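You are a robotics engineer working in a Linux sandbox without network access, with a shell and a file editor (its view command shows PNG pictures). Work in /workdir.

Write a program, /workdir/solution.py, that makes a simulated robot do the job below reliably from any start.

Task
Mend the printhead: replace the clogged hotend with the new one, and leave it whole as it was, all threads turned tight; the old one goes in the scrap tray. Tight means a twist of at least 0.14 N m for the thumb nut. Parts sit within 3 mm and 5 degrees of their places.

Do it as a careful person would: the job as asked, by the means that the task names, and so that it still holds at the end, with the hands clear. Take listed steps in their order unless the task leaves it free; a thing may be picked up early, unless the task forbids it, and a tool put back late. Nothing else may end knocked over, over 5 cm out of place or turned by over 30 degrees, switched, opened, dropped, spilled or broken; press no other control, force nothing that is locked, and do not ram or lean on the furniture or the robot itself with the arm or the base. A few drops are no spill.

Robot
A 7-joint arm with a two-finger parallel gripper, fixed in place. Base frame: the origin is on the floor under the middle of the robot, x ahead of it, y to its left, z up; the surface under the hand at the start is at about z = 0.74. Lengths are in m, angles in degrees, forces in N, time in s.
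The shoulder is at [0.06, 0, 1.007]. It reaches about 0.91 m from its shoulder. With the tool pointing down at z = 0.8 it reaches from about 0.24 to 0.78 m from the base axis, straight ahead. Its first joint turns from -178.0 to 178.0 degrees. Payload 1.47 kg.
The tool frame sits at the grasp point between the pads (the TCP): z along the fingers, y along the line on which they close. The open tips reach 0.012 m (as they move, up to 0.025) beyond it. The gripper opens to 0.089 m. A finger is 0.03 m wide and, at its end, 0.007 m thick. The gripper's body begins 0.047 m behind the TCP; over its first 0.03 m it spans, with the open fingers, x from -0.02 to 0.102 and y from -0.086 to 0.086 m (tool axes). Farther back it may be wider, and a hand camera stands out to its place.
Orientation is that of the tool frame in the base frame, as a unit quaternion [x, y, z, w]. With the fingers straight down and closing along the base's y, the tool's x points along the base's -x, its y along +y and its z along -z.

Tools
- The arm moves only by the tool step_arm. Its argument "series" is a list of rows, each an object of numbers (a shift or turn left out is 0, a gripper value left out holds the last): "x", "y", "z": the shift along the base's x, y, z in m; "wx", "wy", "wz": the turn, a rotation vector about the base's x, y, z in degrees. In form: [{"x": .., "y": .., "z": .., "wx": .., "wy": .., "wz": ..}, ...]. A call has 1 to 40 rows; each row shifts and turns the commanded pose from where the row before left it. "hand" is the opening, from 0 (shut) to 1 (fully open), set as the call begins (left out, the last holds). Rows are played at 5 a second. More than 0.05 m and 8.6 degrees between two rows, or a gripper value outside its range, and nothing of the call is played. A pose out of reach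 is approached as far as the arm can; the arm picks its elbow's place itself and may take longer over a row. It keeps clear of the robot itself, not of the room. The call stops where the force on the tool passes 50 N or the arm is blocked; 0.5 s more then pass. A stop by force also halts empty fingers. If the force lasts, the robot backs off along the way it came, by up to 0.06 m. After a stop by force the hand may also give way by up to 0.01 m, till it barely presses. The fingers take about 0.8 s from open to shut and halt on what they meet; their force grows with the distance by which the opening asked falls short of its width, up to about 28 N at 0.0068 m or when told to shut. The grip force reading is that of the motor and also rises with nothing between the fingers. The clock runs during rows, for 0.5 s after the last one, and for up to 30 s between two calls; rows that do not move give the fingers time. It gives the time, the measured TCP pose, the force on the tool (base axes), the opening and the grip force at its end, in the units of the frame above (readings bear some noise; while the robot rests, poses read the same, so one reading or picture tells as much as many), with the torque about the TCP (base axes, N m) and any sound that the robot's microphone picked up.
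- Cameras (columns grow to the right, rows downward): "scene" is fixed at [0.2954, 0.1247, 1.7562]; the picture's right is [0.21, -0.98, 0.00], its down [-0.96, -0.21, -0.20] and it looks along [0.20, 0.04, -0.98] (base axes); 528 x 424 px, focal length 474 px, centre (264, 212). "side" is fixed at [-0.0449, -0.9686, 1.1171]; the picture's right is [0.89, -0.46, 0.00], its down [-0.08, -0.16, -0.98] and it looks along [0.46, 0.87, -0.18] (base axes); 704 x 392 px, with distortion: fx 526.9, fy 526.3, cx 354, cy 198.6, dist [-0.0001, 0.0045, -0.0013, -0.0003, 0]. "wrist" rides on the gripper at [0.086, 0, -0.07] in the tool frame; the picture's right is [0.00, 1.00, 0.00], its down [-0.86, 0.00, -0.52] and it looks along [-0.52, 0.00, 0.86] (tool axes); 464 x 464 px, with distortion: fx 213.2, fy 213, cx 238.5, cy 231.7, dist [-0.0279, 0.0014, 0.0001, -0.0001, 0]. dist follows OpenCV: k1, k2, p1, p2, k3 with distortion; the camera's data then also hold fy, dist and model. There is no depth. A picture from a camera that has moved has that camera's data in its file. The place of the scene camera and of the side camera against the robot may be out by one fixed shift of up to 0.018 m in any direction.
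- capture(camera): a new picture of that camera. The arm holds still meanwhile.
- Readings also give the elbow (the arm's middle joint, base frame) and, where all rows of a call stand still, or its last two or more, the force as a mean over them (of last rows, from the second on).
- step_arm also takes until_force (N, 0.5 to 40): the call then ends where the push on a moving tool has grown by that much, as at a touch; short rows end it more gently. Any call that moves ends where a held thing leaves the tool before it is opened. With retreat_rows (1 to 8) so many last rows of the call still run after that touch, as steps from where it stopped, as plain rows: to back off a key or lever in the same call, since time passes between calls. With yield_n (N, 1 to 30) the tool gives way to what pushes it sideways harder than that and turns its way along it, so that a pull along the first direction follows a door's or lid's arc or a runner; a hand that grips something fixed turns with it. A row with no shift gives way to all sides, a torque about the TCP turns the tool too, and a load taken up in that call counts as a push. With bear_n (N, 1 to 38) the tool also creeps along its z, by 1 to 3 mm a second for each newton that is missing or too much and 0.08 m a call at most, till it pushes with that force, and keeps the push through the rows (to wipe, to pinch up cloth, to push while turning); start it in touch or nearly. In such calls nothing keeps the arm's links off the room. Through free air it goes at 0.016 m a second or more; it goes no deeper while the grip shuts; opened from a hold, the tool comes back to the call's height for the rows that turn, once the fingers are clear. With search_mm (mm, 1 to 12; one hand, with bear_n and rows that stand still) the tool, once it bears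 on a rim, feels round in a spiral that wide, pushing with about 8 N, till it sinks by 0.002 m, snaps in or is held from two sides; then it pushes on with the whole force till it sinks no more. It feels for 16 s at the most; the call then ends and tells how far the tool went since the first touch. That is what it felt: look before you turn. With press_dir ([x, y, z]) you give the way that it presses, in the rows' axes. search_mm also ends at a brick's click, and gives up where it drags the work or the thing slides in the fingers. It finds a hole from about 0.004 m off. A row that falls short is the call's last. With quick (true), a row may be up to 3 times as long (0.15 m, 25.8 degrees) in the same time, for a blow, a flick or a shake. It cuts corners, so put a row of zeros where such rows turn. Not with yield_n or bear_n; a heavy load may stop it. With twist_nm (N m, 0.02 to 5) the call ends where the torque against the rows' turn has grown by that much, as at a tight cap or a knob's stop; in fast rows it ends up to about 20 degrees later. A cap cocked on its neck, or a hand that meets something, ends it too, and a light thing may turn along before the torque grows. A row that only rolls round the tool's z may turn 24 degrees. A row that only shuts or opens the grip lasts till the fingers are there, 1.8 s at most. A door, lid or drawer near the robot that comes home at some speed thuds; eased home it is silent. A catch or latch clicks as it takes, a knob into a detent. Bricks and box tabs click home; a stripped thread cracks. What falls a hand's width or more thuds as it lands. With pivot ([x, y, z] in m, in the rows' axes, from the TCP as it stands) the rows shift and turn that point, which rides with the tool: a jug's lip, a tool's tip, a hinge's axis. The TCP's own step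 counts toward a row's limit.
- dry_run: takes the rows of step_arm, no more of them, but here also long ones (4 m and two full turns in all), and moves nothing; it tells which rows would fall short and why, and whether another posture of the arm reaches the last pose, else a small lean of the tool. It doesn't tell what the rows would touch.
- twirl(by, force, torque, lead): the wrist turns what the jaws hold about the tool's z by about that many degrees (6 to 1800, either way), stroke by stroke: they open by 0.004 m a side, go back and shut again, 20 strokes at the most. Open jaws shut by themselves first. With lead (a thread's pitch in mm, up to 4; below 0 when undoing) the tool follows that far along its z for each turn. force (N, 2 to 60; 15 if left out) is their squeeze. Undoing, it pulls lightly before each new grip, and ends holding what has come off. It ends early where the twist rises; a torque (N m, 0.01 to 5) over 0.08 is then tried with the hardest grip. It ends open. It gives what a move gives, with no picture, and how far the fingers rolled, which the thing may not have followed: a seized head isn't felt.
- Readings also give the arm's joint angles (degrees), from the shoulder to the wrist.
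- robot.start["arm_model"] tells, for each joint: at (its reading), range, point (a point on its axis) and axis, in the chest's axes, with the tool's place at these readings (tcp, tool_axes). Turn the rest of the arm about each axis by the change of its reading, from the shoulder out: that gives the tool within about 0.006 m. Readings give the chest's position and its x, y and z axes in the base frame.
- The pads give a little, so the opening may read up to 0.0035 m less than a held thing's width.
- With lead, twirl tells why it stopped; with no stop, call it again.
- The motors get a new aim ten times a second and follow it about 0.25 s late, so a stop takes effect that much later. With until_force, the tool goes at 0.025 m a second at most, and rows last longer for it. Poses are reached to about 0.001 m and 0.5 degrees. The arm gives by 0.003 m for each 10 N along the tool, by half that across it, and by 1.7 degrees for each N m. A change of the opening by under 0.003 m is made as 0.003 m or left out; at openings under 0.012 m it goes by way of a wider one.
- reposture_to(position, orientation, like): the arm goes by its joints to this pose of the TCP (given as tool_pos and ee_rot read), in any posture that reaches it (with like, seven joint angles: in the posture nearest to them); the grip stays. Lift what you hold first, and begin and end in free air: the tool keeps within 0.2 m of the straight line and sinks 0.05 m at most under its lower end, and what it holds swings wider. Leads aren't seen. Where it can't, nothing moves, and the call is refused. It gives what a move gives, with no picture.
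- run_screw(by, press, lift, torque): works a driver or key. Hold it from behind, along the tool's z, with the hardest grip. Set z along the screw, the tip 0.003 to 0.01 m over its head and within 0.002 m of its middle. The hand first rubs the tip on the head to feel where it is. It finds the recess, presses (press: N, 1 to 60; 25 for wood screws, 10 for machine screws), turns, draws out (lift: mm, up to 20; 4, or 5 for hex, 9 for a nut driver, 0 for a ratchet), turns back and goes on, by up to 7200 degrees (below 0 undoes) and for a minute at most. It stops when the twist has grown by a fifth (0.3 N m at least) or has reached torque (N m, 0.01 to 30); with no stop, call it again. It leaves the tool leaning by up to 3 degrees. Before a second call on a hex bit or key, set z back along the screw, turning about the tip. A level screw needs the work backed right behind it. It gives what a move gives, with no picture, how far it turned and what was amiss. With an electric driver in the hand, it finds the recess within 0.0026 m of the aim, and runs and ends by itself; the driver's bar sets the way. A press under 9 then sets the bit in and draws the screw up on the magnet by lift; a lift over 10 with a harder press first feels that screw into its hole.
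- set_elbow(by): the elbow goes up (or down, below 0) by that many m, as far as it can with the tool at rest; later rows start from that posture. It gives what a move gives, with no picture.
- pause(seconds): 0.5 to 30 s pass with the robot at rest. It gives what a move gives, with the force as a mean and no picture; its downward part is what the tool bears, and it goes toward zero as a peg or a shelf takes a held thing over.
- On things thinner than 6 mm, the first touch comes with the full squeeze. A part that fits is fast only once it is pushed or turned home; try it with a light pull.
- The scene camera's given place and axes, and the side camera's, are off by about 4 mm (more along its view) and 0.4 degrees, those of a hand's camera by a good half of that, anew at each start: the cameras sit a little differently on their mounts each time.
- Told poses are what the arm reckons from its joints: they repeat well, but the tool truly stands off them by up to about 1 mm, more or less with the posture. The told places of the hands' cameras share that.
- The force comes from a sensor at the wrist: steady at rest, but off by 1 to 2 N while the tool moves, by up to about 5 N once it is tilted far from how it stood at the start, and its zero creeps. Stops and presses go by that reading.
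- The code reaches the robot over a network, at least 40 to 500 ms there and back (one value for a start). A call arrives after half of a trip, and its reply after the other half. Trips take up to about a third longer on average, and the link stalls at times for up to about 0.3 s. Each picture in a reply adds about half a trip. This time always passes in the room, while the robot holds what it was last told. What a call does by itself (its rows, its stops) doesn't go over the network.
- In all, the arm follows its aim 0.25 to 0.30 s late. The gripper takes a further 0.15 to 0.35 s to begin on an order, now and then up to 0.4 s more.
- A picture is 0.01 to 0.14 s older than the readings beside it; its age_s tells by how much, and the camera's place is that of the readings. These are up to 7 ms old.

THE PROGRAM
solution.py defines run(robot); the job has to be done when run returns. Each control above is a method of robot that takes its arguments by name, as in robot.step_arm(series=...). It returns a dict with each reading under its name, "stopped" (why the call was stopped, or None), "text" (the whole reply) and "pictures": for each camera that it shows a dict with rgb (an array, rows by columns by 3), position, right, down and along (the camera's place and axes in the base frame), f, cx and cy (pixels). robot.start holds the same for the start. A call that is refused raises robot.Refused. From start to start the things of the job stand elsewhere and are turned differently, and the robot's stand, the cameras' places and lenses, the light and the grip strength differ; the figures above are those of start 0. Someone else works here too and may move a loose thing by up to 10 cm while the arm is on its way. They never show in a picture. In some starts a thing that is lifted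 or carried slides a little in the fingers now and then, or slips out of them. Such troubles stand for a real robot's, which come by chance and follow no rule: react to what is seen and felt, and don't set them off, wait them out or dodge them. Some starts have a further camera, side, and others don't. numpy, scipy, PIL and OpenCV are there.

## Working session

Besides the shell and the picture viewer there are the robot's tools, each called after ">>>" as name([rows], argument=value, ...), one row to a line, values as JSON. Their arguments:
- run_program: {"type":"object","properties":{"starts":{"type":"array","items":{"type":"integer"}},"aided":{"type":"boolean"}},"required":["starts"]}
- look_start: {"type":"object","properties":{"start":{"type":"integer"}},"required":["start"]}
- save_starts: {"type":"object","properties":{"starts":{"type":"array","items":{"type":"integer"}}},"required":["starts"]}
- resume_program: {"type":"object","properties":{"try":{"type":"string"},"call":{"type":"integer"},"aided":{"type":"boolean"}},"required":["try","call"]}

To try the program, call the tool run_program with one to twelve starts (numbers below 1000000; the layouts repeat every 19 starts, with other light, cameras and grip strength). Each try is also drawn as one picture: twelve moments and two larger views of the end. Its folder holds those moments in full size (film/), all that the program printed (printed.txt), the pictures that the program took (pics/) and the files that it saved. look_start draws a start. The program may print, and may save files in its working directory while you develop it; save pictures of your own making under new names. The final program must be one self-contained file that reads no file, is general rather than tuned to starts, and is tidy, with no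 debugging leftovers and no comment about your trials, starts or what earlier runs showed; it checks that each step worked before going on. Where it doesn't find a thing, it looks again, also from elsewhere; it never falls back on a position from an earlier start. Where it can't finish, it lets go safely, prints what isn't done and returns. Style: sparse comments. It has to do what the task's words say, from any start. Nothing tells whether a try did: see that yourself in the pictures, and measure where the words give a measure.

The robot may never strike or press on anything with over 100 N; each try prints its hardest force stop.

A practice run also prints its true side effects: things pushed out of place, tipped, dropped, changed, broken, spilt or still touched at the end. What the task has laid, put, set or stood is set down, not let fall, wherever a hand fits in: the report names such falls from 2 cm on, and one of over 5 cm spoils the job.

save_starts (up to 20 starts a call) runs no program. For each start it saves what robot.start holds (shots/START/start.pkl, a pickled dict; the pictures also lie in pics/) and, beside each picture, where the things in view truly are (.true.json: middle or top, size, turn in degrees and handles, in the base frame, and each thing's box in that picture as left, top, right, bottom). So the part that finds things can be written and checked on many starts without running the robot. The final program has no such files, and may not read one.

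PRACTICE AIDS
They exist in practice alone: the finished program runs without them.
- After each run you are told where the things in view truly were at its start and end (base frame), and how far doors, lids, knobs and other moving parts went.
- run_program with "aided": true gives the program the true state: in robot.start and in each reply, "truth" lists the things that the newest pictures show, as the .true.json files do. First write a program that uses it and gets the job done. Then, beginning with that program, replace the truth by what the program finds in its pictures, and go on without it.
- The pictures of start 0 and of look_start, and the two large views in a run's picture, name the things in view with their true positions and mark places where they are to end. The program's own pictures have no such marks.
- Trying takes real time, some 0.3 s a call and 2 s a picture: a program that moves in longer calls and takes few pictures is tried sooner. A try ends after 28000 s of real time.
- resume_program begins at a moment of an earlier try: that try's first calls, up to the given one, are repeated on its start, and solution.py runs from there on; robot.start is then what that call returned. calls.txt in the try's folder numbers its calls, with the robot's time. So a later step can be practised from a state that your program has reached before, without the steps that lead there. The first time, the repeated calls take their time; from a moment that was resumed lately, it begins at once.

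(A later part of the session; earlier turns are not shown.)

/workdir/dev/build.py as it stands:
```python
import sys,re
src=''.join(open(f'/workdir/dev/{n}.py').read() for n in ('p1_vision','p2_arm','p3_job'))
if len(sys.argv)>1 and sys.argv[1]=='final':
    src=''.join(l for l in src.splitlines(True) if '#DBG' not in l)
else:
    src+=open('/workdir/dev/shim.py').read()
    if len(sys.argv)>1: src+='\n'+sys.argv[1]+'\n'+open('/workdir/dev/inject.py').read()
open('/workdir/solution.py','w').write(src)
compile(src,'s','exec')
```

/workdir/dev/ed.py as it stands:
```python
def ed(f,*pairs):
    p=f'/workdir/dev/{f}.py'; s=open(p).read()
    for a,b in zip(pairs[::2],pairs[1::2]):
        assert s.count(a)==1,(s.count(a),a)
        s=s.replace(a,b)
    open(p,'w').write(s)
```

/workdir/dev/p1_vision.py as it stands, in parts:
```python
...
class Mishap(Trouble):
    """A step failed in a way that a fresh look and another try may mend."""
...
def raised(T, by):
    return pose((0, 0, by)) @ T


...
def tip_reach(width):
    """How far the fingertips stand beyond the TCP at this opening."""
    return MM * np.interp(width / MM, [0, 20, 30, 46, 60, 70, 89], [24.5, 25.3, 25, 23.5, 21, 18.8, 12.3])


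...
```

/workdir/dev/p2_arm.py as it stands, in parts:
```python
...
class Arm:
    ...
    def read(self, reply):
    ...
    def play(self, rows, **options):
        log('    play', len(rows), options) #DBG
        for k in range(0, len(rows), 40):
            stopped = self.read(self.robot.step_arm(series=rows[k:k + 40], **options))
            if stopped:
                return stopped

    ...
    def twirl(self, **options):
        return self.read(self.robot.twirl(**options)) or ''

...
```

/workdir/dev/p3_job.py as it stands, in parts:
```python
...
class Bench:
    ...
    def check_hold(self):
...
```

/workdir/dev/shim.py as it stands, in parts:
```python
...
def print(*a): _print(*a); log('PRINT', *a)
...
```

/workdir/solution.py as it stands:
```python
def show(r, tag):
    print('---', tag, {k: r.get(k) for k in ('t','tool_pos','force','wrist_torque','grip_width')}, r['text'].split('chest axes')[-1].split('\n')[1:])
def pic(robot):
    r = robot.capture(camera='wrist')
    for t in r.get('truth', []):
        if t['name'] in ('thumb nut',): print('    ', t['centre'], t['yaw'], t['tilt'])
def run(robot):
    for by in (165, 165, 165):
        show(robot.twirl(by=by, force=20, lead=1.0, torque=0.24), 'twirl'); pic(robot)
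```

View /workdir/runs/032_start3100/film.png

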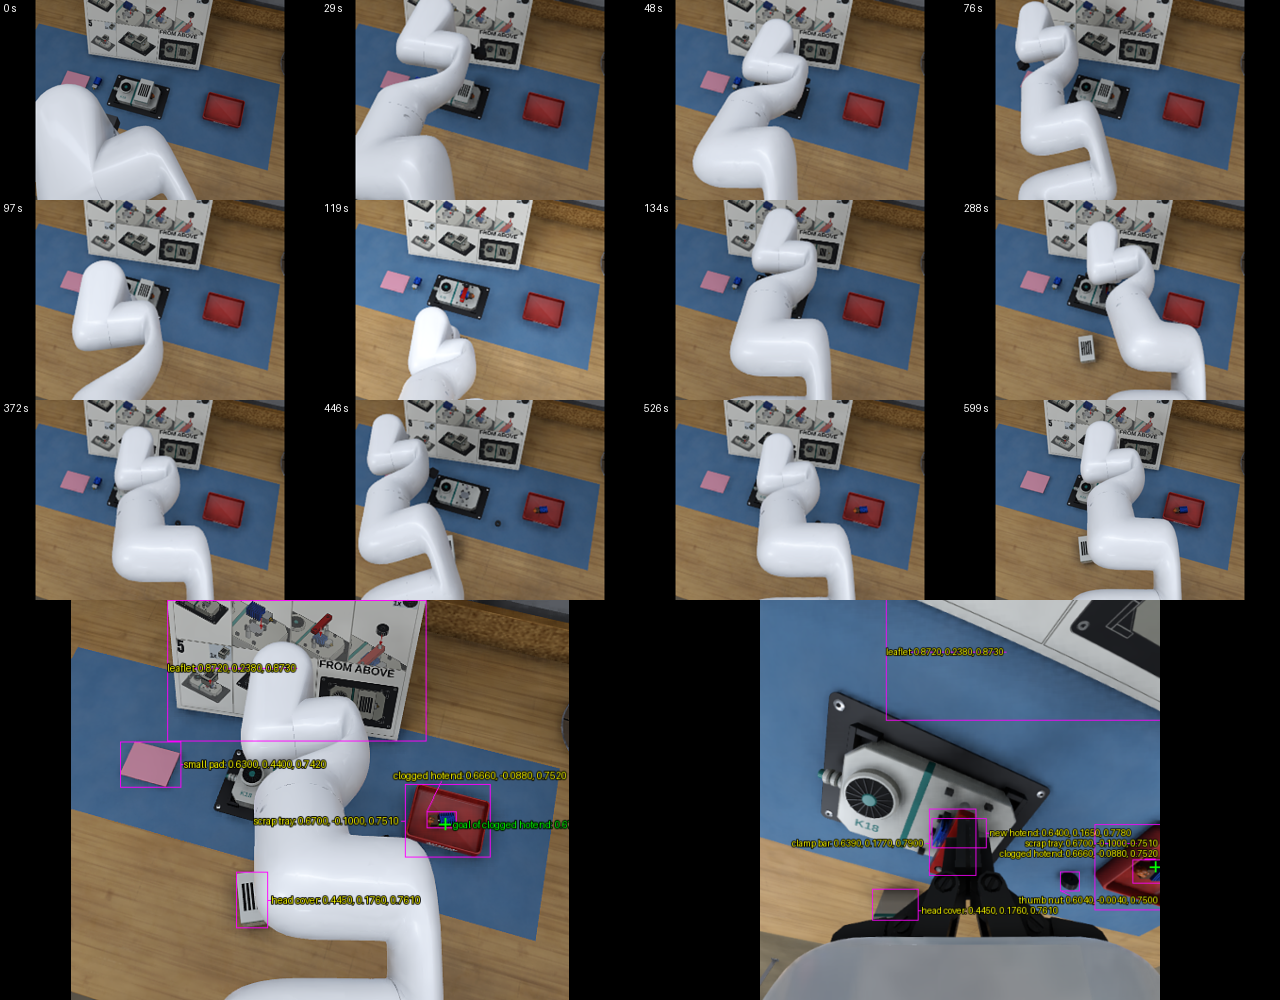

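```bash
cd /workdir; sed -i 's/for by in (165, 165, 165):/for by in (10, 20, 30, 45, 60, 85):/' solution.py
```

```text
(no output)
```

>>> resume_program(try="031_start3100", call=190, aided=true)

```text
start 3100: the program ran to its end; ended at 630 s after 12 calls; force stops 0; side effects: none; picture: runs/035_start3100/film.png
truly, at the start (base frame, m): new hotend middle [0.641, 0.361, 0.748], turned 176.0 degrees; head cover middle [0.64, 0.176, 0.792], turned -90.0 degrees; clogged hotend middle [0.64, 0.165, 0.778], turned -90.0 degrees; scrap tray top [0.67, -0.1, 0.744], turned 90.0 degrees
truly, at the end (base frame, m): new hotend middle [0.64, 0.165, 0.778], turned -90.0 degrees; clamp bar middle [0.64, 0.177, 0.79], turned -90.0 degrees; thumb nut middle [0.666, 0.176, 0.806], turned 21.0 degrees; head cover middle [0.445, 0.176, 0.761], turned -66.0 degrees; clogged hotend middle [0.666, -0.088, 0.752], turned 111.0 degrees; scrap tray top [0.67, -0.1, 0.744], turned 90.0 degrees; leaflet middle [0.872, 0.238, 0.873], turned -83.0 degrees; small pad middle [0.63, 0.44, 0.742], turned -90.0 degrees; scrap tray middle [0.67, -0.1, 0.751], turned -90.0 degrees
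--- twirl {'t': 582.7, 'tool_pos': [0.6651, 0.1767, 0.8279], 'force': [-0.5, 0.2, 0.0], 'wrist_torque': [-0.01, -0.07, 0.0], 'grip_width': 0.0292} ['fingers rolled: 10.0', 'strokes: 1']
     [0.666, 0.176, 0.807] -101.0 0
--- twirl {'t': 588.8, 'tool_pos': [0.6651, 0.1761, 0.8277], 'force': [-0.4, 0.4, -0.1], 'wrist_torque': [-0.06, -0.05, 0.02], 'grip_width': 0.0295} ['fingers rolled: 20.0', 'strokes: 1']
     [0.666, 0.176, 0.807] -119.0 0
--- twirl {'t': 594.9, 'tool_pos': [0.6651, 0.177, 0.8275], 'force': [0.0, 0.1, 0.0], 'wrist_torque': [-0.01, -0.01, 0.01], 'grip_width': 0.0295} ['fingers rolled: 30.0', 'strokes: 1']
     [0.666, 0.176, 0.806] -149.0 0
--- twirl {'t': 601.5, 'tool_pos': [0.6657, 0.1763, 0.8278], 'force': [-0.3, -0.1, 0.1], 'wrist_torque': [0.02, -0.06, 0.01], 'grip_width': 0.0295} ['fingers rolled: 45.0', 'strokes: 1']
     [0.666, 0.176, 0.806] 166.0 0
--- twirl {'t': 608.5, 'tool_pos': [0.6665, 0.1761, 0.8278], 'force': [-0.1, 0.2, -0.1], 'wrist_torque': [-0.02, -0.02, 0.01], 'grip_width': 0.0295} ['fingers rolled: 60.0', 'strokes: 1']
     [0.666, 0.176, 0.806] 106.0 0
--- twirl {'t': 629.9, 'tool_pos': [0.6661, 0.1759, 0.8278], 'force': [-0.4, 0.3, -0.1], 'wrist_torque': [-0.03, -0.06, 0.0], 'grip_width': 0.0295} ['fingers rolled: 85.0', 'strokes: 2']
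     [0.666, 0.176, 0.806] 21.0 0
```

```bash
cd /workdir/dev; cat > t11.py <<'E'
import glob,re,numpy as np
rows=[];starts=[]
for d in sorted(glob.glob('/workdir/runs/0[23]*')):
    try: L=open(d+'/log.txt').read().split('\n')
    except: continue
    prev=None; played=True; step=''
    for l in L:
        if l.startswith('STEP'): step=l
        if l.startswith('    play'): played=True
        m=re.match(r'\s+([\d.]+) \[([^\]]*)\] yaw .* w ([\d.]+) j (\[[^\]]*\])(.*)',l)
        if m:
            p=np.array(m.group(2).split(),float); j=eval(m.group(4))
            if not played and 'thumb' in step and prev is not None:
                if firstw: p0=prev[0]; starts.append((d[-16:],step[5:10],prev[1][6]))
                rows.append((d[-16:],step[5:10],round(np.hypot(*(p-p0)[:2]),1),prev[1][6],j[6],round(float(m.group(1))-prev[2]),m.group(5)[:40]))
                firstw=False
            else: firstw=True
            prev=(p,j,float(m.group(1))); played=False
rows.sort(key=lambda r:-r[2])
print(len(rows))
for r in rows[:25]: print(r)
print([r for r in rows if 'nothing' in r[6]])
print(sorted(s[2] for s in starts if s[1]=='put_o'))
E
python3 t11.py
```

```text
562
('runs/029_start11', 'take_', np.float64(471.0), 143, 153, 4, '  ')
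('/runs/029_start7', 'put_o', np.float64(449.5), -112, -142, 3, '  ')
('/runs/026_start7', '<lamb', np.float64(376.4), 55, 0, 3, '  ')
('/runs/026_start7', '<lamb', np.float64(369.5), 0, 1, 3, '  ')
('runs/029_start16', 'put_o', np.float64(352.9), 139, 150, 3, '  ')
('/runs/026_start7', '<lamb', np.float64(330.1), 82, 0, 4, '  ')
('/runs/029_start7', 'put_o', np.float64(289.8), 153, 163, 3, '  ')
('/runs/026_start7', '<lamb', np.float64(279.5), -37, -146, 5, '  ')
('runs/028_start12', 'put_o', np.float64(267.4), -176, 0, 4, '  ')
('runs/029_start11', 'take_', np.float64(261.9), -44, 150, 8, '  ')
('/runs/028_start7', 'take_', np.float64(198.8), -162, -161, 2, '  ')
('/runs/029_start1', 'put_o', np.float64(190.4), 157, 158, 2, '  ')
('/runs/026_start7', '<lamb', np.float64(184.7), -53, 0, 2, '  ')
('/runs/025_start8', 'put_o', np.float64(171.4), -176, -175, 6, '  ')
('runs/029_start16', 'put_o', np.float64(147.7), 164, 0, 4, '  ')
('/runs/026_start7', '<lamb', np.float64(140.3), -104, -144, 2, '  ')
('/runs/026_start7', '<lamb', np.float64(138.9), 86, 0, 5, '  ')
('/runs/029_start7', 'put_o', np.float64(130.5), -84, -130, 2, '  ')
('/runs/025_start2', 'put_o', np.float64(126.4), -18, -119, 4, '  ')
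('/runs/026_start7', '<lamb', np.float64(121.3), -68, -109, 2, '  ')
('/runs/026_start7', '<lamb', np.float64(115.0), 73, 156, 4, '  ')
('/runs/026_start7', '<lamb', np.float64(111.9), -110, -145, 2, '  ')
('/runs/026_start7', '<lamb', np.float64(110.5), 110, 149, 2, '  ')
('/runs/025_start8', 'put_o', np.float64(109.2), -175, -176, 9, '  ')
('/runs/026_start7', '<lamb', np.float64(104.5), -115, -148, 2, '  ')
[]
[-176, -176, -175, -175, -175, -175, -175, -175, -175, -175, -175, -175, -167, -155, -148, -140, -140, -132, -113, -113, -112, -111, -110, -108, -107, -106, -106, -103, -95, -90, -87, -86, -84, -77, -66, -42, -40, -26, -25, -24, -21, -20, -19, -18, -18, -18, -17, -17, -17, -16, -16, -15, -15, -15, -15, -15, -14, -14, -13, -12, -11, -11, -10, -10, -10, -9, -8, -8, -8, -7, -4, -4, -4, -4, -4, -4, -3, -3, -2, -2, -1, 0, 1, 1, 1, 2, 2, 2, 2, 2, 2, 3, 3, 3, 3, 3, 4, 4, 5, 5, 5, 5, 5, 5, 5, 6, 6, 7, 7, 7, 8, 8, 8, 9, 9, 9, 9, 10, 10, 10, 12, 14, 14, 17, 18, 18, 19, 20, 20, 21, 22, 23, 24, 26, 27, 28, 28, 28, 29, 29, 31, 32, 32, 33, 34, 34, 35, 35, 38, 38, 47, 52, 79, 96, 108, 111, 119, 120, 121, 124, 124, 139, 146, 150, 153, 156, 157, 162, 164, 175, 175]
```

```bash
cd /workdir/dev; cat >> t11.py <<'E'
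print()
rows=[r for r in rows if r[5]>9 and r[2]<30]
print(len(rows))
for r in rows[:25]: print(r)
E
python3 t11.py | tail -27
```

```text
472
('runs/023_start17', 'put_o', np.float64(2.6), 47, 159, 18, '  ')
('/runs/023_start6', 'put_o', np.float64(2.4), -1, 109, 10, '  ')
('runs/029_start17', 'take_', np.float64(2.4), -163, -164, 64, '  ')
('/runs/026_start3', 'put_o', np.float64(2.3), 29, 167, 62, '  ')
('runs/029_start17', 'put_o', np.float64(2.3), 34, 163, 62, '  ')
('runs/023_start17', 'put_o', np.float64(2.2), 176, 47, 34, ' the twist at the wrist rose to the torq')
('ns/030_start2009', 'put_o', np.float64(2.2), 169, -4, 34, ' the twist at the wrist rose to the torq')
('/runs/023_start4', 'put_o', np.float64(2.1), -158, -157, 59, ' it has come off its thread and is still')
('/runs/023_start6', 'put_o', np.float64(2.1), 17, 171, 61, '  ')
('/runs/028_start3', 'put_o', np.float64(2.1), 163, 161, 60, '  ')
('ns/030_start2009', 'put_o', np.float64(2.1), 7, 169, 62, '  ')
('uns/024_start958', 'take_', np.float64(2.0), -167, -167, 45, ' it has come off its thread and is still')
('uns/024_start958', 'put_o', np.float64(2.0), 165, 38, 33, ' the twist at the wrist rose to the torq')
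('ns/030_start2009', 'put_o', np.float64(2.0), 169, 169, 60, '  ')
('/runs/023_start6', 'put_o', np.float64(1.9), 171, -1, 34, ' the twist at the wrist rose to the torq')
('uns/024_start953', 'put_o', np.float64(1.9), -1, 168, 63, '  ')
('uns/024_start961', 'put_o', np.float64(1.9), -2, 175, 62, '  ')
('ns/030_start2011', 'take_', np.float64(1.9), -172, -171, 74, '  ')
('runs/023_start17', 'put_o', np.float64(1.8), 6, 174, 64, '  ')
('uns/024_start960', 'take_', np.float64(1.8), -175, -176, 46, ' it has come off its thread and is still')
('uns/024_start960', 'put_o', np.float64(1.8), 176, 175, 60, '  ')
('uns/024_start961', 'take_', np.float64(1.8), -171, -171, 75, '  ')
('runs/029_start10', 'put_o', np.float64(1.8), 174, 26, 43, ' the twist at the wrist rose to the torq')
('runs/023_start17', 'put_o', np.float64(1.7), 174, 176, 60, '  ')
('runs/023_start17', 'put_o', np.float64(1.7), -166, -166, 60, ' it has come off its thread and is still')
```

```bash
cd /workdir; cat > solution.py <<'E'
def show(r, tag):
    print('---', tag, {k: r.get(k) for k in ('t','tool_pos','force','grip_width','joint angles')}, r['text'].split('chest axes')[-1].split('\n')[1:])
def pic(robot):
    r = robot.capture(camera='wrist')
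    for t in r.get('truth', []):
        if t['name'] in ('thumb nut',): print('    ', t['centre'], t['yaw'], t['tilt'])
def run(robot):
    for by in (120, 120, 120, 120, 165, 165):
        show(robot.twirl(by=by, force=20, lead=1.0, torque=0.24), 'twirl'); pic(robot)
E
```

```text
(no output)
```

>>> resume_program(try="031_start3100", call=190, aided=true)

```text
start 3100: the program ran to its end; ended at 599 s after 12 calls; force stops 0; side effects: none; picture: runs/036_start3100/film.png
truly, at the start (base frame, m): new hotend middle [0.641, 0.361, 0.748], turned 176.0 degrees; head cover middle [0.64, 0.176, 0.792], turned -90.0 degrees; clogged hotend middle [0.64, 0.165, 0.778], turned -90.0 degrees; scrap tray top [0.67, -0.1, 0.744], turned 90.0 degrees
truly, at the end (base frame, m): new hotend middle [0.64, 0.165, 0.778], turned -90.0 degrees; clamp bar middle [0.64, 0.177, 0.79], turned -90.0 degrees; thumb nut middle [0.732, -0.033, 0.75], turned 49.0 degrees; head cover middle [0.445, 0.176, 0.761], turned -66.0 degrees; clogged hotend middle [0.666, -0.088, 0.752], turned 111.0 degrees; scrap tray top [0.67, -0.1, 0.744], turned 90.0 degrees; leaflet middle [0.872, 0.238, 0.873], turned -83.0 degrees; small pad middle [0.63, 0.44, 0.742], turned -90.0 degrees; scrap tray middle [0.67, -0.1, 0.751], turned -90.0 degrees
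--- twirl {'t': 585.3, 'tool_pos': [0.6611, 0.1743, 0.8286], 'force': [0.0, 0.2, 0.1], 'grip_width': 0.0292, 'joint angles': [24.6, 38.9, -10.9, 85.8, 8.0, 56.1, 116.3]} ['fingers rolled: 120.0', 'strokes: 2']
--- twirl {'t': 588.6, 'tool_pos': [0.6611, 0.1743, 0.8286], 'force': [0.1, 0.3, 0.1], 'grip_width': 0.0, 'joint angles': [24.6, 38.9, -10.9, 85.8, 8.0, 56.1, 116.3]} ['fingers rolled: 0.0', 'strokes: 0', 'stopped: the jaws are shut, and hold nothing']
--- twirl {'t': 591.1, 'tool_pos': [0.6611, 0.1743, 0.8286], 'force': [-0.1, 0.4, 0.2], 'grip_width': 0.0, 'joint angles': [24.6, 38.9, -10.9, 85.8, 8.0, 56.1, 116.3]} ['fingers rolled: 0.0', 'strokes: 0', 'stopped: the jaws are shut, and hold nothing']
--- twirl {'t': 593.7, 'tool_pos': [0.6611, 0.1743, 0.8286], 'force': [-0.1, 0.3, 0.2], 'grip_width': 0.0, 'joint angles': [24.6, 38.9, -10.9, 85.8, 8.0, 56.1, 116.3]} ['fingers rolled: 0.0', 'strokes: 0', 'stopped: the jaws are shut, and hold nothing']
--- twirl {'t': 596.3, 'tool_pos': [0.6611, 0.1743, 0.8286], 'force': [0.0, 0.4, 0.2], 'grip_width': 0.0, 'joint angles': [24.6, 38.9, -10.9, 85.8, 8.0, 56.1, 116.3]} ['fingers rolled: 0.0', 'strokes: 0', 'stopped: the jaws are shut, and hold nothing']
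--- twirl {'t': 598.9, 'tool_pos': [0.6611, 0.1743, 0.8286], 'force': [0.0, 0.3, 0.2], 'grip_width': 0.0, 'joint angles': [24.6, 38.9, -10.9, 85.8, 8.0, 56.1, 116.3]} ['fingers rolled: 0.0', 'strokes: 0', 'stopped: the jaws are shut, and hold nothing']
```

```bash
cd /workdir/runs; for d in 024_* 030_*; do awk '/^STEP/{f=($0~/put_on ..thumb/)} f&&/changed by as much/{print; getline; getline; print}' $d/log.txt | sed -E 's/np.float64//g; s/yaw.* F / /; s/w 0.*//' | tr -s ' ' | tr '\n' ' '; echo; done; cd /workdir; cat > solution.py <<'E'
def show(r, tag):
    print('---', tag, {k: r.get(k) for k in ('t','tool_pos','force','grip_width','joint angles')}, r['text'].split('chest axes')[-1].split('\n')[1:])
def pic(robot):
    r = robot.capture(camera='wrist')
    for t in r.get('truth', []):
        if t['name'] in ('thumb nut',): print('    ', t['centre'], t['yaw'], t['tilt'])
def run(robot):
    show(robot.step_arm(series=[{'wz': -4.0, 'z': -4/360*0.001}]*30), 'roll'); pic(robot)
    for by in (1800,):
        show(robot.twirl(by=by, force=20, lead=1.0, torque=0.24), 'twirl'); pic(robot)
E
```

```text
 1320.6 [615.8 25.8 825.3] [0.7, -0.5, -0.2]   height 4.02 [ 0.69 -0.03] 
 577.1 [666.6 -23.8 828.3] [1.8, -1.1, -3.6]   height 6.21 [-0.16 -0.86] 
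 714.7 [699.6 140.4 795.8] [0.4, -0.7, 0.1]   play 2 {}  912.0 [665.1 176.3 820.6] [0.0, 0.0, 0.0]   height -3.34 [0.2 0.2]  1782.2 [565.2 40.7 768.6] [0.8, -0.2, 0.0]   hold thumb nut [0.26 0.16 1.91] 0.37  1896.8 [665.5 176.7 827.5] [0.6, 0.2, 0.1]   height 5.97 [0.51 0.68] 
 571.8 [716.2 176.4 826.2] [0.3, -0.3, -0.8]   height 5.23 [ 0.11 -0.13] 
 597.0 [667.5 76.4 827.6] [-0.9, 0.3, 0.8]   height 6.79 [0.05 0.34] 
 534.7 [616.2 176.1 827.1] [-0.5, 0.2, 0.4]   height 5.18 [-0.57 -0.06] 
 519.9 [616.9 226.3 827.2] [0.0, -0.2, 0.8]   height 5.37 [-0.49 0.39] 
 592.0 [666.6 125.9 825.7] [0.2, 0.6, 0.3]   height 5.35 [0.04 0.36] 
 647.1 [616.2 75.9 827.2] [-0.1, 0.6, 0.0]   height 5.48 [-0.4 0.46] 
 555.0 [615.4 125.7 829.2] [-0.3, -0.4, 0.4]   height 5.77 [-0.58 -0.77] 
 524.4 [614.2 75.3 827. ] [-0.6, -0.7, 0.5]   height 5.94 [-0.16 -0.73] 
 567.7 [667.2 127.4 828.5] [-0.6, -1.6, 0.0]   height 6.37 [-0.08 -0.16] 
 600.3 [666.7 76.2 827. ] [-0.1, -0.3, 0.7]   height 5.54 [-0.55 -0.7 ] 
 1012.0 [616.7 176.3 827.7] [0.2, 0.0, 0.4]   height 6.28 [ 0.1 -0.35] 
 681.5 [616.1 225.8 828.2] [0.3, 0.9, 0.7]   height 5.69 [-0.13 -0.44] 
 543.0 [666.4 124.7 828.1] [0.2, -0.1, 0.4]   height 6.33 [ 0.05 -0.56] 
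 550.0 [615.1 75.6 826.7] [0.5, 0.3, 0.8]   height 5.24 [-0.35 0.23] 
 559.7 [615.5 127. 827. ] [0.0, 0.2, 0.0]   height 5.64 [-0.22 -0.85] 
 601.0 [616.6 76.5 827.5] [-0.4, 0.0, -0.7]   height 5.56 [-0.15 1.26] 
 552.6 [665.8 125.9 826. ] [-0.6, 0.1, 0.2]   height 4.98 [-0.41 1.25] 
 645.2 [665.5 225.9 827.2] [-0.4, -0.1, 0.8]   height 5.67 [-0.39 -0.53] 
 533.7 [664. 26.6 826.8] [-0.5, -0.7, 1.2]   height 5.55 [-0.44 -0.38] 
 560.7 [381.8 630.1 827.6] [-1.0, -1.4, 1.0]   height 5.41 [-0.02 -0.53] 
 599.9 [614.1 75.6 826.7] [0.0, -0.8, 0.7]   height 5.72 [-0.14 -0.91] 
```

>>> resume_program(try="031_start3100", call=190, aided=true)

```text
start 3100: the program ran to its end; ended at 645 s after 4 calls; force stops 0; side effects: none; picture: runs/037_start3100/film.png
truly, at the start (base frame, m): new hotend middle [0.641, 0.361, 0.748], turned 176.0 degrees; head cover middle [0.64, 0.176, 0.792], turned -90.0 degrees; clogged hotend middle [0.64, 0.165, 0.778], turned -90.0 degrees; scrap tray top [0.67, -0.1, 0.744], turned 90.0 degrees
truly, at the end (base frame, m): new hotend middle [0.64, 0.165, 0.778], turned -90.0 degrees; clamp bar middle [0.64, 0.177, 0.79], turned -90.0 degrees; thumb nut middle [0.666, 0.176, 0.804], turned -82.0 degrees; head cover middle [0.445, 0.176, 0.761], turned -66.0 degrees; clogged hotend middle [0.666, -0.088, 0.752], turned 111.0 degrees; scrap tray top [0.67, -0.1, 0.744], turned 90.0 degrees; leaflet middle [0.872, 0.238, 0.873], turned -83.0 degrees; small pad middle [0.63, 0.44, 0.742], turned -90.0 degrees; scrap tray middle [0.67, -0.1, 0.751], turned -90.0 degrees
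--- roll {'t': 584.3, 'tool_pos': [0.6662, 0.1762, 0.8257], 'force': [4.6, -1.4, -4.8], 'grip_width': 0.0191, 'joint angles': [21.5, 40.1, -7.0, 83.8, 5.4, 56.7, 117.9]} []
     [0.666, 0.176, 0.806] 149.0 0
--- twirl {'t': 645.0, 'tool_pos': [0.6656, 0.1755, 0.8226], 'force': [-0.1, 0.1, -0.1], 'grip_width': 0.0292, 'joint angles': [33.9, 42.1, -24.0, 84.7, 19.6, 56.8, 160.6]} ['fingers rolled: 950.0', 'strokes: 6']
     [0.666, 0.176, 0.804] -82.0 0
```

```bash
cd /workdir/runs; for d in 031_*; do echo $d $(grep twirl $d/calls.txt | awk '{printf "%s(%d) ", $1, $2}'); done; cd /workdir; cat > solution.py <<'E'
def show(r, tag):
    print(tag, [r.get(k) for k in ('t','tool_pos','force','grip_width')], r['joint angles'][6], r['text'].split('chest axes')[-1].split('\n')[1:])
def pic(robot):
    r = robot.capture(camera='wrist')
    for t in r.get('truth', []):
        if t['name'] in ('thumb nut',): print('    ', t['centre'], t['yaw'], t['tilt'])
def run(robot):
    show(robot.start, 'start'); pic(robot)
    show(robot.step_arm(series=[{'wz': 4.0}]*30, bear_n=3), 'back'); pic(robot)
    show(robot.step_arm(series=[{'wz': -4.0}]*30, bear_n=3), 'on'); pic(robot)
    show(robot.step_arm(series=[{'wz': -4.0}]*33, bear_n=3), 'on'); pic(robot)
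    show(robot.twirl(by=700, force=20, lead=1.0, torque=0.24), 'twirl'); pic(robot)
E
```

```text
031_start3100 61(212) 62(287) 63(333) 191(598) 192(600) 193(602) 194(605) 195(607) 196(609) 291(915) 292(975) 293(1009) 295(1022)
031_start3101 61(239) 62(315) 63(361) 250(864) 251(934) 252(958) 254(972)
031_start3102 60(206) 61(269) 62(314) 196(604) 197(664) 198(698) 200(711)
031_start3103 65(254) 66(330) 67(361) 231(766) 232(826) 233(860) 235(873)
031_start3104 59(205) 60(279) 61(311) 221(664) 222(723) 223(757) 225(770)
031_start3105 58(198) 59(272) 60(317) 194(600) 195(669) 196(690) 198(703)
031_start3106 61(203) 62(277) 63(308) 232(698) 233(758) 234(790) 236(803)
031_start3107 61(191) 62(266) 63(296) 208(612) 209(672) 210(706) 212(721)
031_start3108 70(266) 71(342) 72(374) 205(697) 206(758) 207(792) 209(806)
031_start3109 57(194) 58(258) 59(318) 194(612) 195(672) 196(705) 198(721)
031_start3110 62(222) 63(297) 64(342) 194(663) 195(723) 196(767) 198(778) 199(789) 201(804)
031_start3111 58(198) 59(274) 60(318) 197(630) 198(691) 199(724) 201(742) 202(754) 204(768)
```

>>> resume_program(try="031_start3100", call=190, aided=true)

```text
start 3100: the program ran to its end; ended at 649 s after 9 calls; force stops 0; side effects: none; picture: runs/038_start3100/film.png
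truly, at the start (base frame, m): new hotend middle [0.641, 0.361, 0.748], turned 176.0 degrees; head cover middle [0.64, 0.176, 0.792], turned -90.0 degrees; clogged hotend middle [0.64, 0.165, 0.778], turned -90.0 degrees; scrap tray top [0.67, -0.1, 0.744], turned 90.0 degrees
truly, at the end (base frame, m): new hotend middle [0.64, 0.165, 0.778], turned -90.0 degrees; clamp bar middle [0.64, 0.177, 0.79], turned -90.0 degrees; thumb nut middle [0.666, 0.176, 0.804], turned 38.0 degrees; head cover middle [0.445, 0.176, 0.761], turned -66.0 degrees; clogged hotend middle [0.666, -0.088, 0.752], turned 111.0 degrees; scrap tray top [0.67, -0.1, 0.744], turned 90.0 degrees; leaflet middle [0.872, 0.238, 0.873], turned -83.0 degrees; small pad middle [0.63, 0.44, 0.742], turned -90.0 degrees; scrap tray middle [0.67, -0.1, 0.751], turned -90.0 degrees
start [577.5, [0.6652, 0.1759, 0.8261], [0.9, -0.3, -2.0], 0.0194] 8.9 ["stopped in row 7: the force on the tool changed by as much as was asked; the commanded pose now lies on the row's line, as far along as the tool got"]
     [0.666, 0.176, 0.807] -92.0 0
back [584.6, [0.6647, 0.1773, 0.8232], [-2.6, -0.4, 3.1], 0.0191] -102.1 []
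     [0.666, 0.176, 0.807] -89.0 0
on [591.7, [0.6671, 0.1764, 0.8228], [2.8, 1.9, 3.0], 0.0191] 7.5 []
     [0.666, 0.176, 0.806] 150.0 0
on [599.4, [0.6654, 0.1745, 0.8221], [-2.2, -2.5, 3.5], 0.0191] 127.8 []
     [0.666, 0.176, 0.806] 19.0 0
twirl [648.1, [0.6663, 0.1762, 0.8206], [-0.4, -0.1, 0.2], 0.0292] 107.1 ['fingers rolled: 700.0', 'strokes: 5']
     [0.666, 0.176, 0.804] 38.0 0
```

```bash
cd /workdir/dev; cat > e9.py <<'E'
from ed import ed
ed('p3_job',
"""        arm = self.arm
        if 'torque asked' not in arm.twirl(by=1800, force=20, lead=1.0, torque=torque):
            return False
""", """        arm = self.arm
        ending = arm.twirl(by=1800, force=20, lead=1.0, torque=torque)
        if arm.width < self.grip_width / 2:
            raise Mishap('the thumb nut came off its stud')
        if 'torque asked' not in ending:
            return False
""",
"""    def tighten(self):
        arm, nut = self.arm, self.holding
        self.holding, nut.pose = None, arm.tool @ self.held
        tight = any(map(self.screw_down, (0.24, 0.24, 0.24, 0.24, 0.22, 0.2)))
""", """    def start_thread(self):
        \"\"\"A slow stroke under a light push; a quick one sways the hand and may pull the nut off.\"\"\"
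        arm = self.arm
        arm.play([{'wz': -4.0}] * int(min(130, 160 - arm.roll) / 4), bear_n=4)
        arm.play([{'z': MM}])
        self.check_hold()

    def tighten(self):
        arm, nut = self.arm, self.holding
        self.start_thread()
        self.holding, nut.pose = None, arm.tool @ self.held
        tight = any(map(self.screw_down, (0.24, 0.24, 0.24, 0.24, 0.22, 0.2)))
        nut.seated = True
""",
"""            part.seated = True
            if not self.tighten():
""", """            if not self.tighten():
""")
E
python3 e9.py; cd /workdir; cat > solution.py <<'E'
def show(r, tag):
    print(tag, [r.get(k) for k in ('t','tool_pos','force','grip_width')], r['joint angles'][6], r['text'].split('chest axes')[-1].split('\n')[1:])
def pic(robot):
    r = robot.capture(camera='wrist')
    for t in r.get('truth', []):
        if t['name'] in ('thumb nut',): print('    ', t['centre'], t['yaw'], t['tilt'])
def run(robot):
    show(robot.start, 'start')
    show(robot.step_arm(series=[{'wz': -4.0}]*32, bear_n=4), 'on')
    show(robot.step_arm(series=[{'z': 0.001}]), 'ease')
    for k in range(3):
        show(robot.twirl(by=1800, force=20, lead=1.0, torque=0.24), 'twirl')
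    pic(robot)
E
```

```text
(no output)
```

>>> resume_program(try="031_start3100", call=190, aided=true)

```text
start 3100: the program ran to its end; ended at 740 s after 6 calls; force stops 0; side effects: none; picture: runs/039_start3100/film.png
truly, at the start (base frame, m): new hotend middle [0.641, 0.361, 0.748], turned 176.0 degrees; head cover middle [0.64, 0.176, 0.792], turned -90.0 degrees; clogged hotend middle [0.64, 0.165, 0.778], turned -90.0 degrees; scrap tray top [0.67, -0.1, 0.744], turned 90.0 degrees
truly, at the end (base frame, m): new hotend middle [0.64, 0.165, 0.778], turned -90.0 degrees; clamp bar middle [0.64, 0.177, 0.79], turned -90.0 degrees; thumb nut middle [0.666, 0.176, 0.801], turned -138.0 degrees; head cover middle [0.445, 0.176, 0.761], turned -66.0 degrees; clogged hotend middle [0.666, -0.088, 0.752], turned 111.0 degrees; scrap tray top [0.67, -0.1, 0.744], turned 90.0 degrees; leaflet middle [0.872, 0.238, 0.873], turned -83.0 degrees; small pad middle [0.63, 0.44, 0.742], turned -90.0 degrees; scrap tray middle [0.67, -0.1, 0.751], turned -90.0 degrees
start [577.5, [0.6652, 0.1759, 0.8261], [0.9, -0.3, -2.0], 0.0194] 8.9 ["stopped in row 7: the force on the tool changed by as much as was asked; the commanded pose now lies on the row's line, as far along as the tool got"]
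on [584.7, [0.6661, 0.1761, 0.8255], [0.2, -1.7, 3.3], 0.0191] 124.9 []
ease [585.6, [0.6662, 0.1761, 0.8255], [1.8, -1.4, 2.1], 0.0191] 124.8 []
twirl [644.8, [0.6661, 0.1757, 0.8224], [-0.5, 0.3, -0.3], 0.0292] 157.7 ['fingers rolled: 940.0', 'strokes: 6']
twirl [706.1, [0.6656, 0.1758, 0.8194], [-0.2, 0.1, 0.4], 0.0292] 166.4 ['fingers rolled: 910.0', 'strokes: 6']
twirl [739.6, [0.6653, 0.1762, 0.8187], [-0.5, 0.4, 0.7], 0.0295] 52.5 ['fingers rolled: 205.0', 'strokes: 4', 'stopped: the twist at the wrist rose to the torque asked for']
     [0.666, 0.176, 0.801] -138.0 0
```

>>> resume_program(try="031_start3111", call=196, aided=true)

```text
start 3111: the program ran to its end; ended at 731 s after 6 calls; force stops 0; side effects: none; picture: runs/040_start3111/film.png
truly, at the start (base frame, m): new hotend middle [0.73, 0.191, 0.748], turned -65.0 degrees; head cover middle [0.64, 0.026, 0.792], turned -90.0 degrees; clogged hotend middle [0.64, 0.015, 0.778], turned -90.0 degrees; scrap tray top [0.67, -0.25, 0.744], turned 90.0 degrees
truly, at the end (base frame, m): new hotend middle [0.64, 0.015, 0.778], turned -90.0 degrees; clamp bar middle [0.64, 0.026, 0.79], turned -90.0 degrees; thumb nut middle [0.666, 0.026, 0.801], turned -145.0 degrees; head cover middle [0.445, 0.026, 0.761], turned -86.0 degrees; clogged hotend middle [0.673, -0.26, 0.752], turned -68.0 degrees; scrap tray top [0.67, -0.25, 0.744], turned 90.0 degrees; leaflet middle [0.915, 0.067, 0.873], turned -92.0 degrees; small pad middle [0.63, 0.29, 0.742], turned -90.0 degrees; scrap tray middle [0.67, -0.25, 0.751], turned -90.0 degrees
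start [567.9, [0.6648, 0.026, 0.826], [0.9, 1.8, -1.2], 0.0192] 4.5 ["stopped in row 7: the force on the tool changed by as much as was asked; the commanded pose now lies on the row's line, as far along as the tool got"]
on [574.9, [0.666, 0.0268, 0.8253], [-0.9, 3.2, 3.3], 0.0192] 122.1 []
ease [575.8, [0.666, 0.0267, 0.8253], [-0.1, 3.6, 2.8], 0.0192] 121.9 []
twirl [636.5, [0.6657, 0.026, 0.8224], [-0.4, 0.5, 0.1], 0.0303] 166.8 ['fingers rolled: 950.0', 'strokes: 6']
twirl [696.9, [0.6668, 0.0258, 0.8202], [-0.2, 0.3, -0.2], 0.0297] 165.9 ['fingers rolled: 900.0', 'strokes: 6']
twirl [730.8, [0.6659, 0.0262, 0.8197], [-0.3, 0.4, 0.0], 0.0297] -12.2 ['fingers rolled: 206.0', 'strokes: 4', 'stopped: the twist at the wrist rose to the torque asked for']
     [0.666, 0.026, 0.801] -145.0 0
```

>>> resume_program(try="031_start3110", call=193, aided=true)

```text
start 3110: the program ran to its end; ended at 764 s after 6 calls; force stops 0; side effects: none; picture: runs/041_start3110/film.png
truly, at the start (base frame, m): new hotend middle [0.673, 0.392, 0.748], turned -147.0 degrees; head cover middle [0.64, 0.226, 0.792], turned -90.0 degrees; clogged hotend middle [0.64, 0.215, 0.778], turned -90.0 degrees; scrap tray top [0.67, -0.05, 0.744], turned 90.0 degrees
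truly, at the end (base frame, m): new hotend middle [0.64, 0.215, 0.778], turned -90.0 degrees; clamp bar middle [0.64, 0.227, 0.79], turned -90.0 degrees; thumb nut middle [0.666, 0.226, 0.801], turned -127.0 degrees; head cover middle [0.445, 0.225, 0.761], turned -59.0 degrees; clogged hotend middle [0.666, -0.04, 0.752], turned 115.0 degrees; scrap tray top [0.67, -0.05, 0.744], turned 90.0 degrees; leaflet middle [0.889, 0.287, 0.873], turned -79.0 degrees; small pad middle [0.63, 0.49, 0.742], turned -90.0 degrees; scrap tray middle [0.67, -0.05, 0.751], turned -90.0 degrees
start [601.0, [0.6659, 0.2266, 0.828], [0.0, 1.3, 0.1], 0.0196] 13.6 ["stopped in row 8: the force on the tool changed by as much as was asked; the commanded pose now lies on the row's line, as far along as the tool got"]
on [608.2, [0.6663, 0.2271, 0.8274], [-2.9, 2.1, 3.8], 0.0191] 130.1 []
ease [609.2, [0.6663, 0.2271, 0.8274], [-1.9, 2.5, 1.9], 0.0191] 130.1 []
twirl [670.0, [0.6662, 0.2266, 0.8236], [0.3, 0.8, -0.1], 0.0304] 153.9 ['fingers rolled: 930.0', 'strokes: 6']
twirl [740.5, [0.6662, 0.2263, 0.8199], [0.0, 0.9, -0.4], 0.0292] 162.9 ['fingers rolled: 1090.0', 'strokes: 7']
twirl [763.2, [0.6659, 0.2263, 0.8197], [0.1, 0.9, -0.5], 0.0292] -11.8 ['fingers rolled: 37.0', 'strokes: 2', 'stopped: the twist at the wrist rose to the torque asked for']
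     [0.666, 0.226, 0.801] -127.0 0
```

```bash
cd /workdir/dev; cat > e10.py <<'E'
from ed import ed
ed('p3_job',
"""        if 'torque asked' not in ending:
            return False
        height = (self.head @ self.nut.home)[2, 3] - 3.5 * MM + tip_reach(self.grip_width)
        self.go(raised(arm.tool, height - arm.tool[2, 3]), step=0.002, turn=False)
        return 'torque asked' in arm.twirl(by=90, force=20, lead=1.0, torque=torque - 0.02)
""", """        height = (self.head @ self.nut.home)[2, 3] - 3 * MM + tip_reach(self.grip_width)
        self.go(raised(arm.tool, height - arm.tool[2, 3]), step=0.002, turn=False)
        return TIGHT in ending and TIGHT in arm.twirl(by=90, force=20, lead=1.0, torque=torque - 0.02)
""", """TRIES = 16
""", """TRIES = 16
TIGHT = 'rose to the torque asked'
""")
E
python3 e10.py; python3 build.py; grep -h -o "the twist at the wrist[^\[]*" /workdir/runs/0*/log.txt | sort | uniq -c;  grep -h -o "stopped: [^']*" /workdir/runs/0*/printed.txt | sort | uniq -c | sort -rn | head
```

```text
    162 the twist at the wrist rose to the torque asked for 
      8 stopped: the twist at the wrist rose to the torque asked for
      7 stopped: the jaws are shut, and hold nothing
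      2 stopped: it has come off its thread and is still held
      1 stopped: the grip shut on nothing
```

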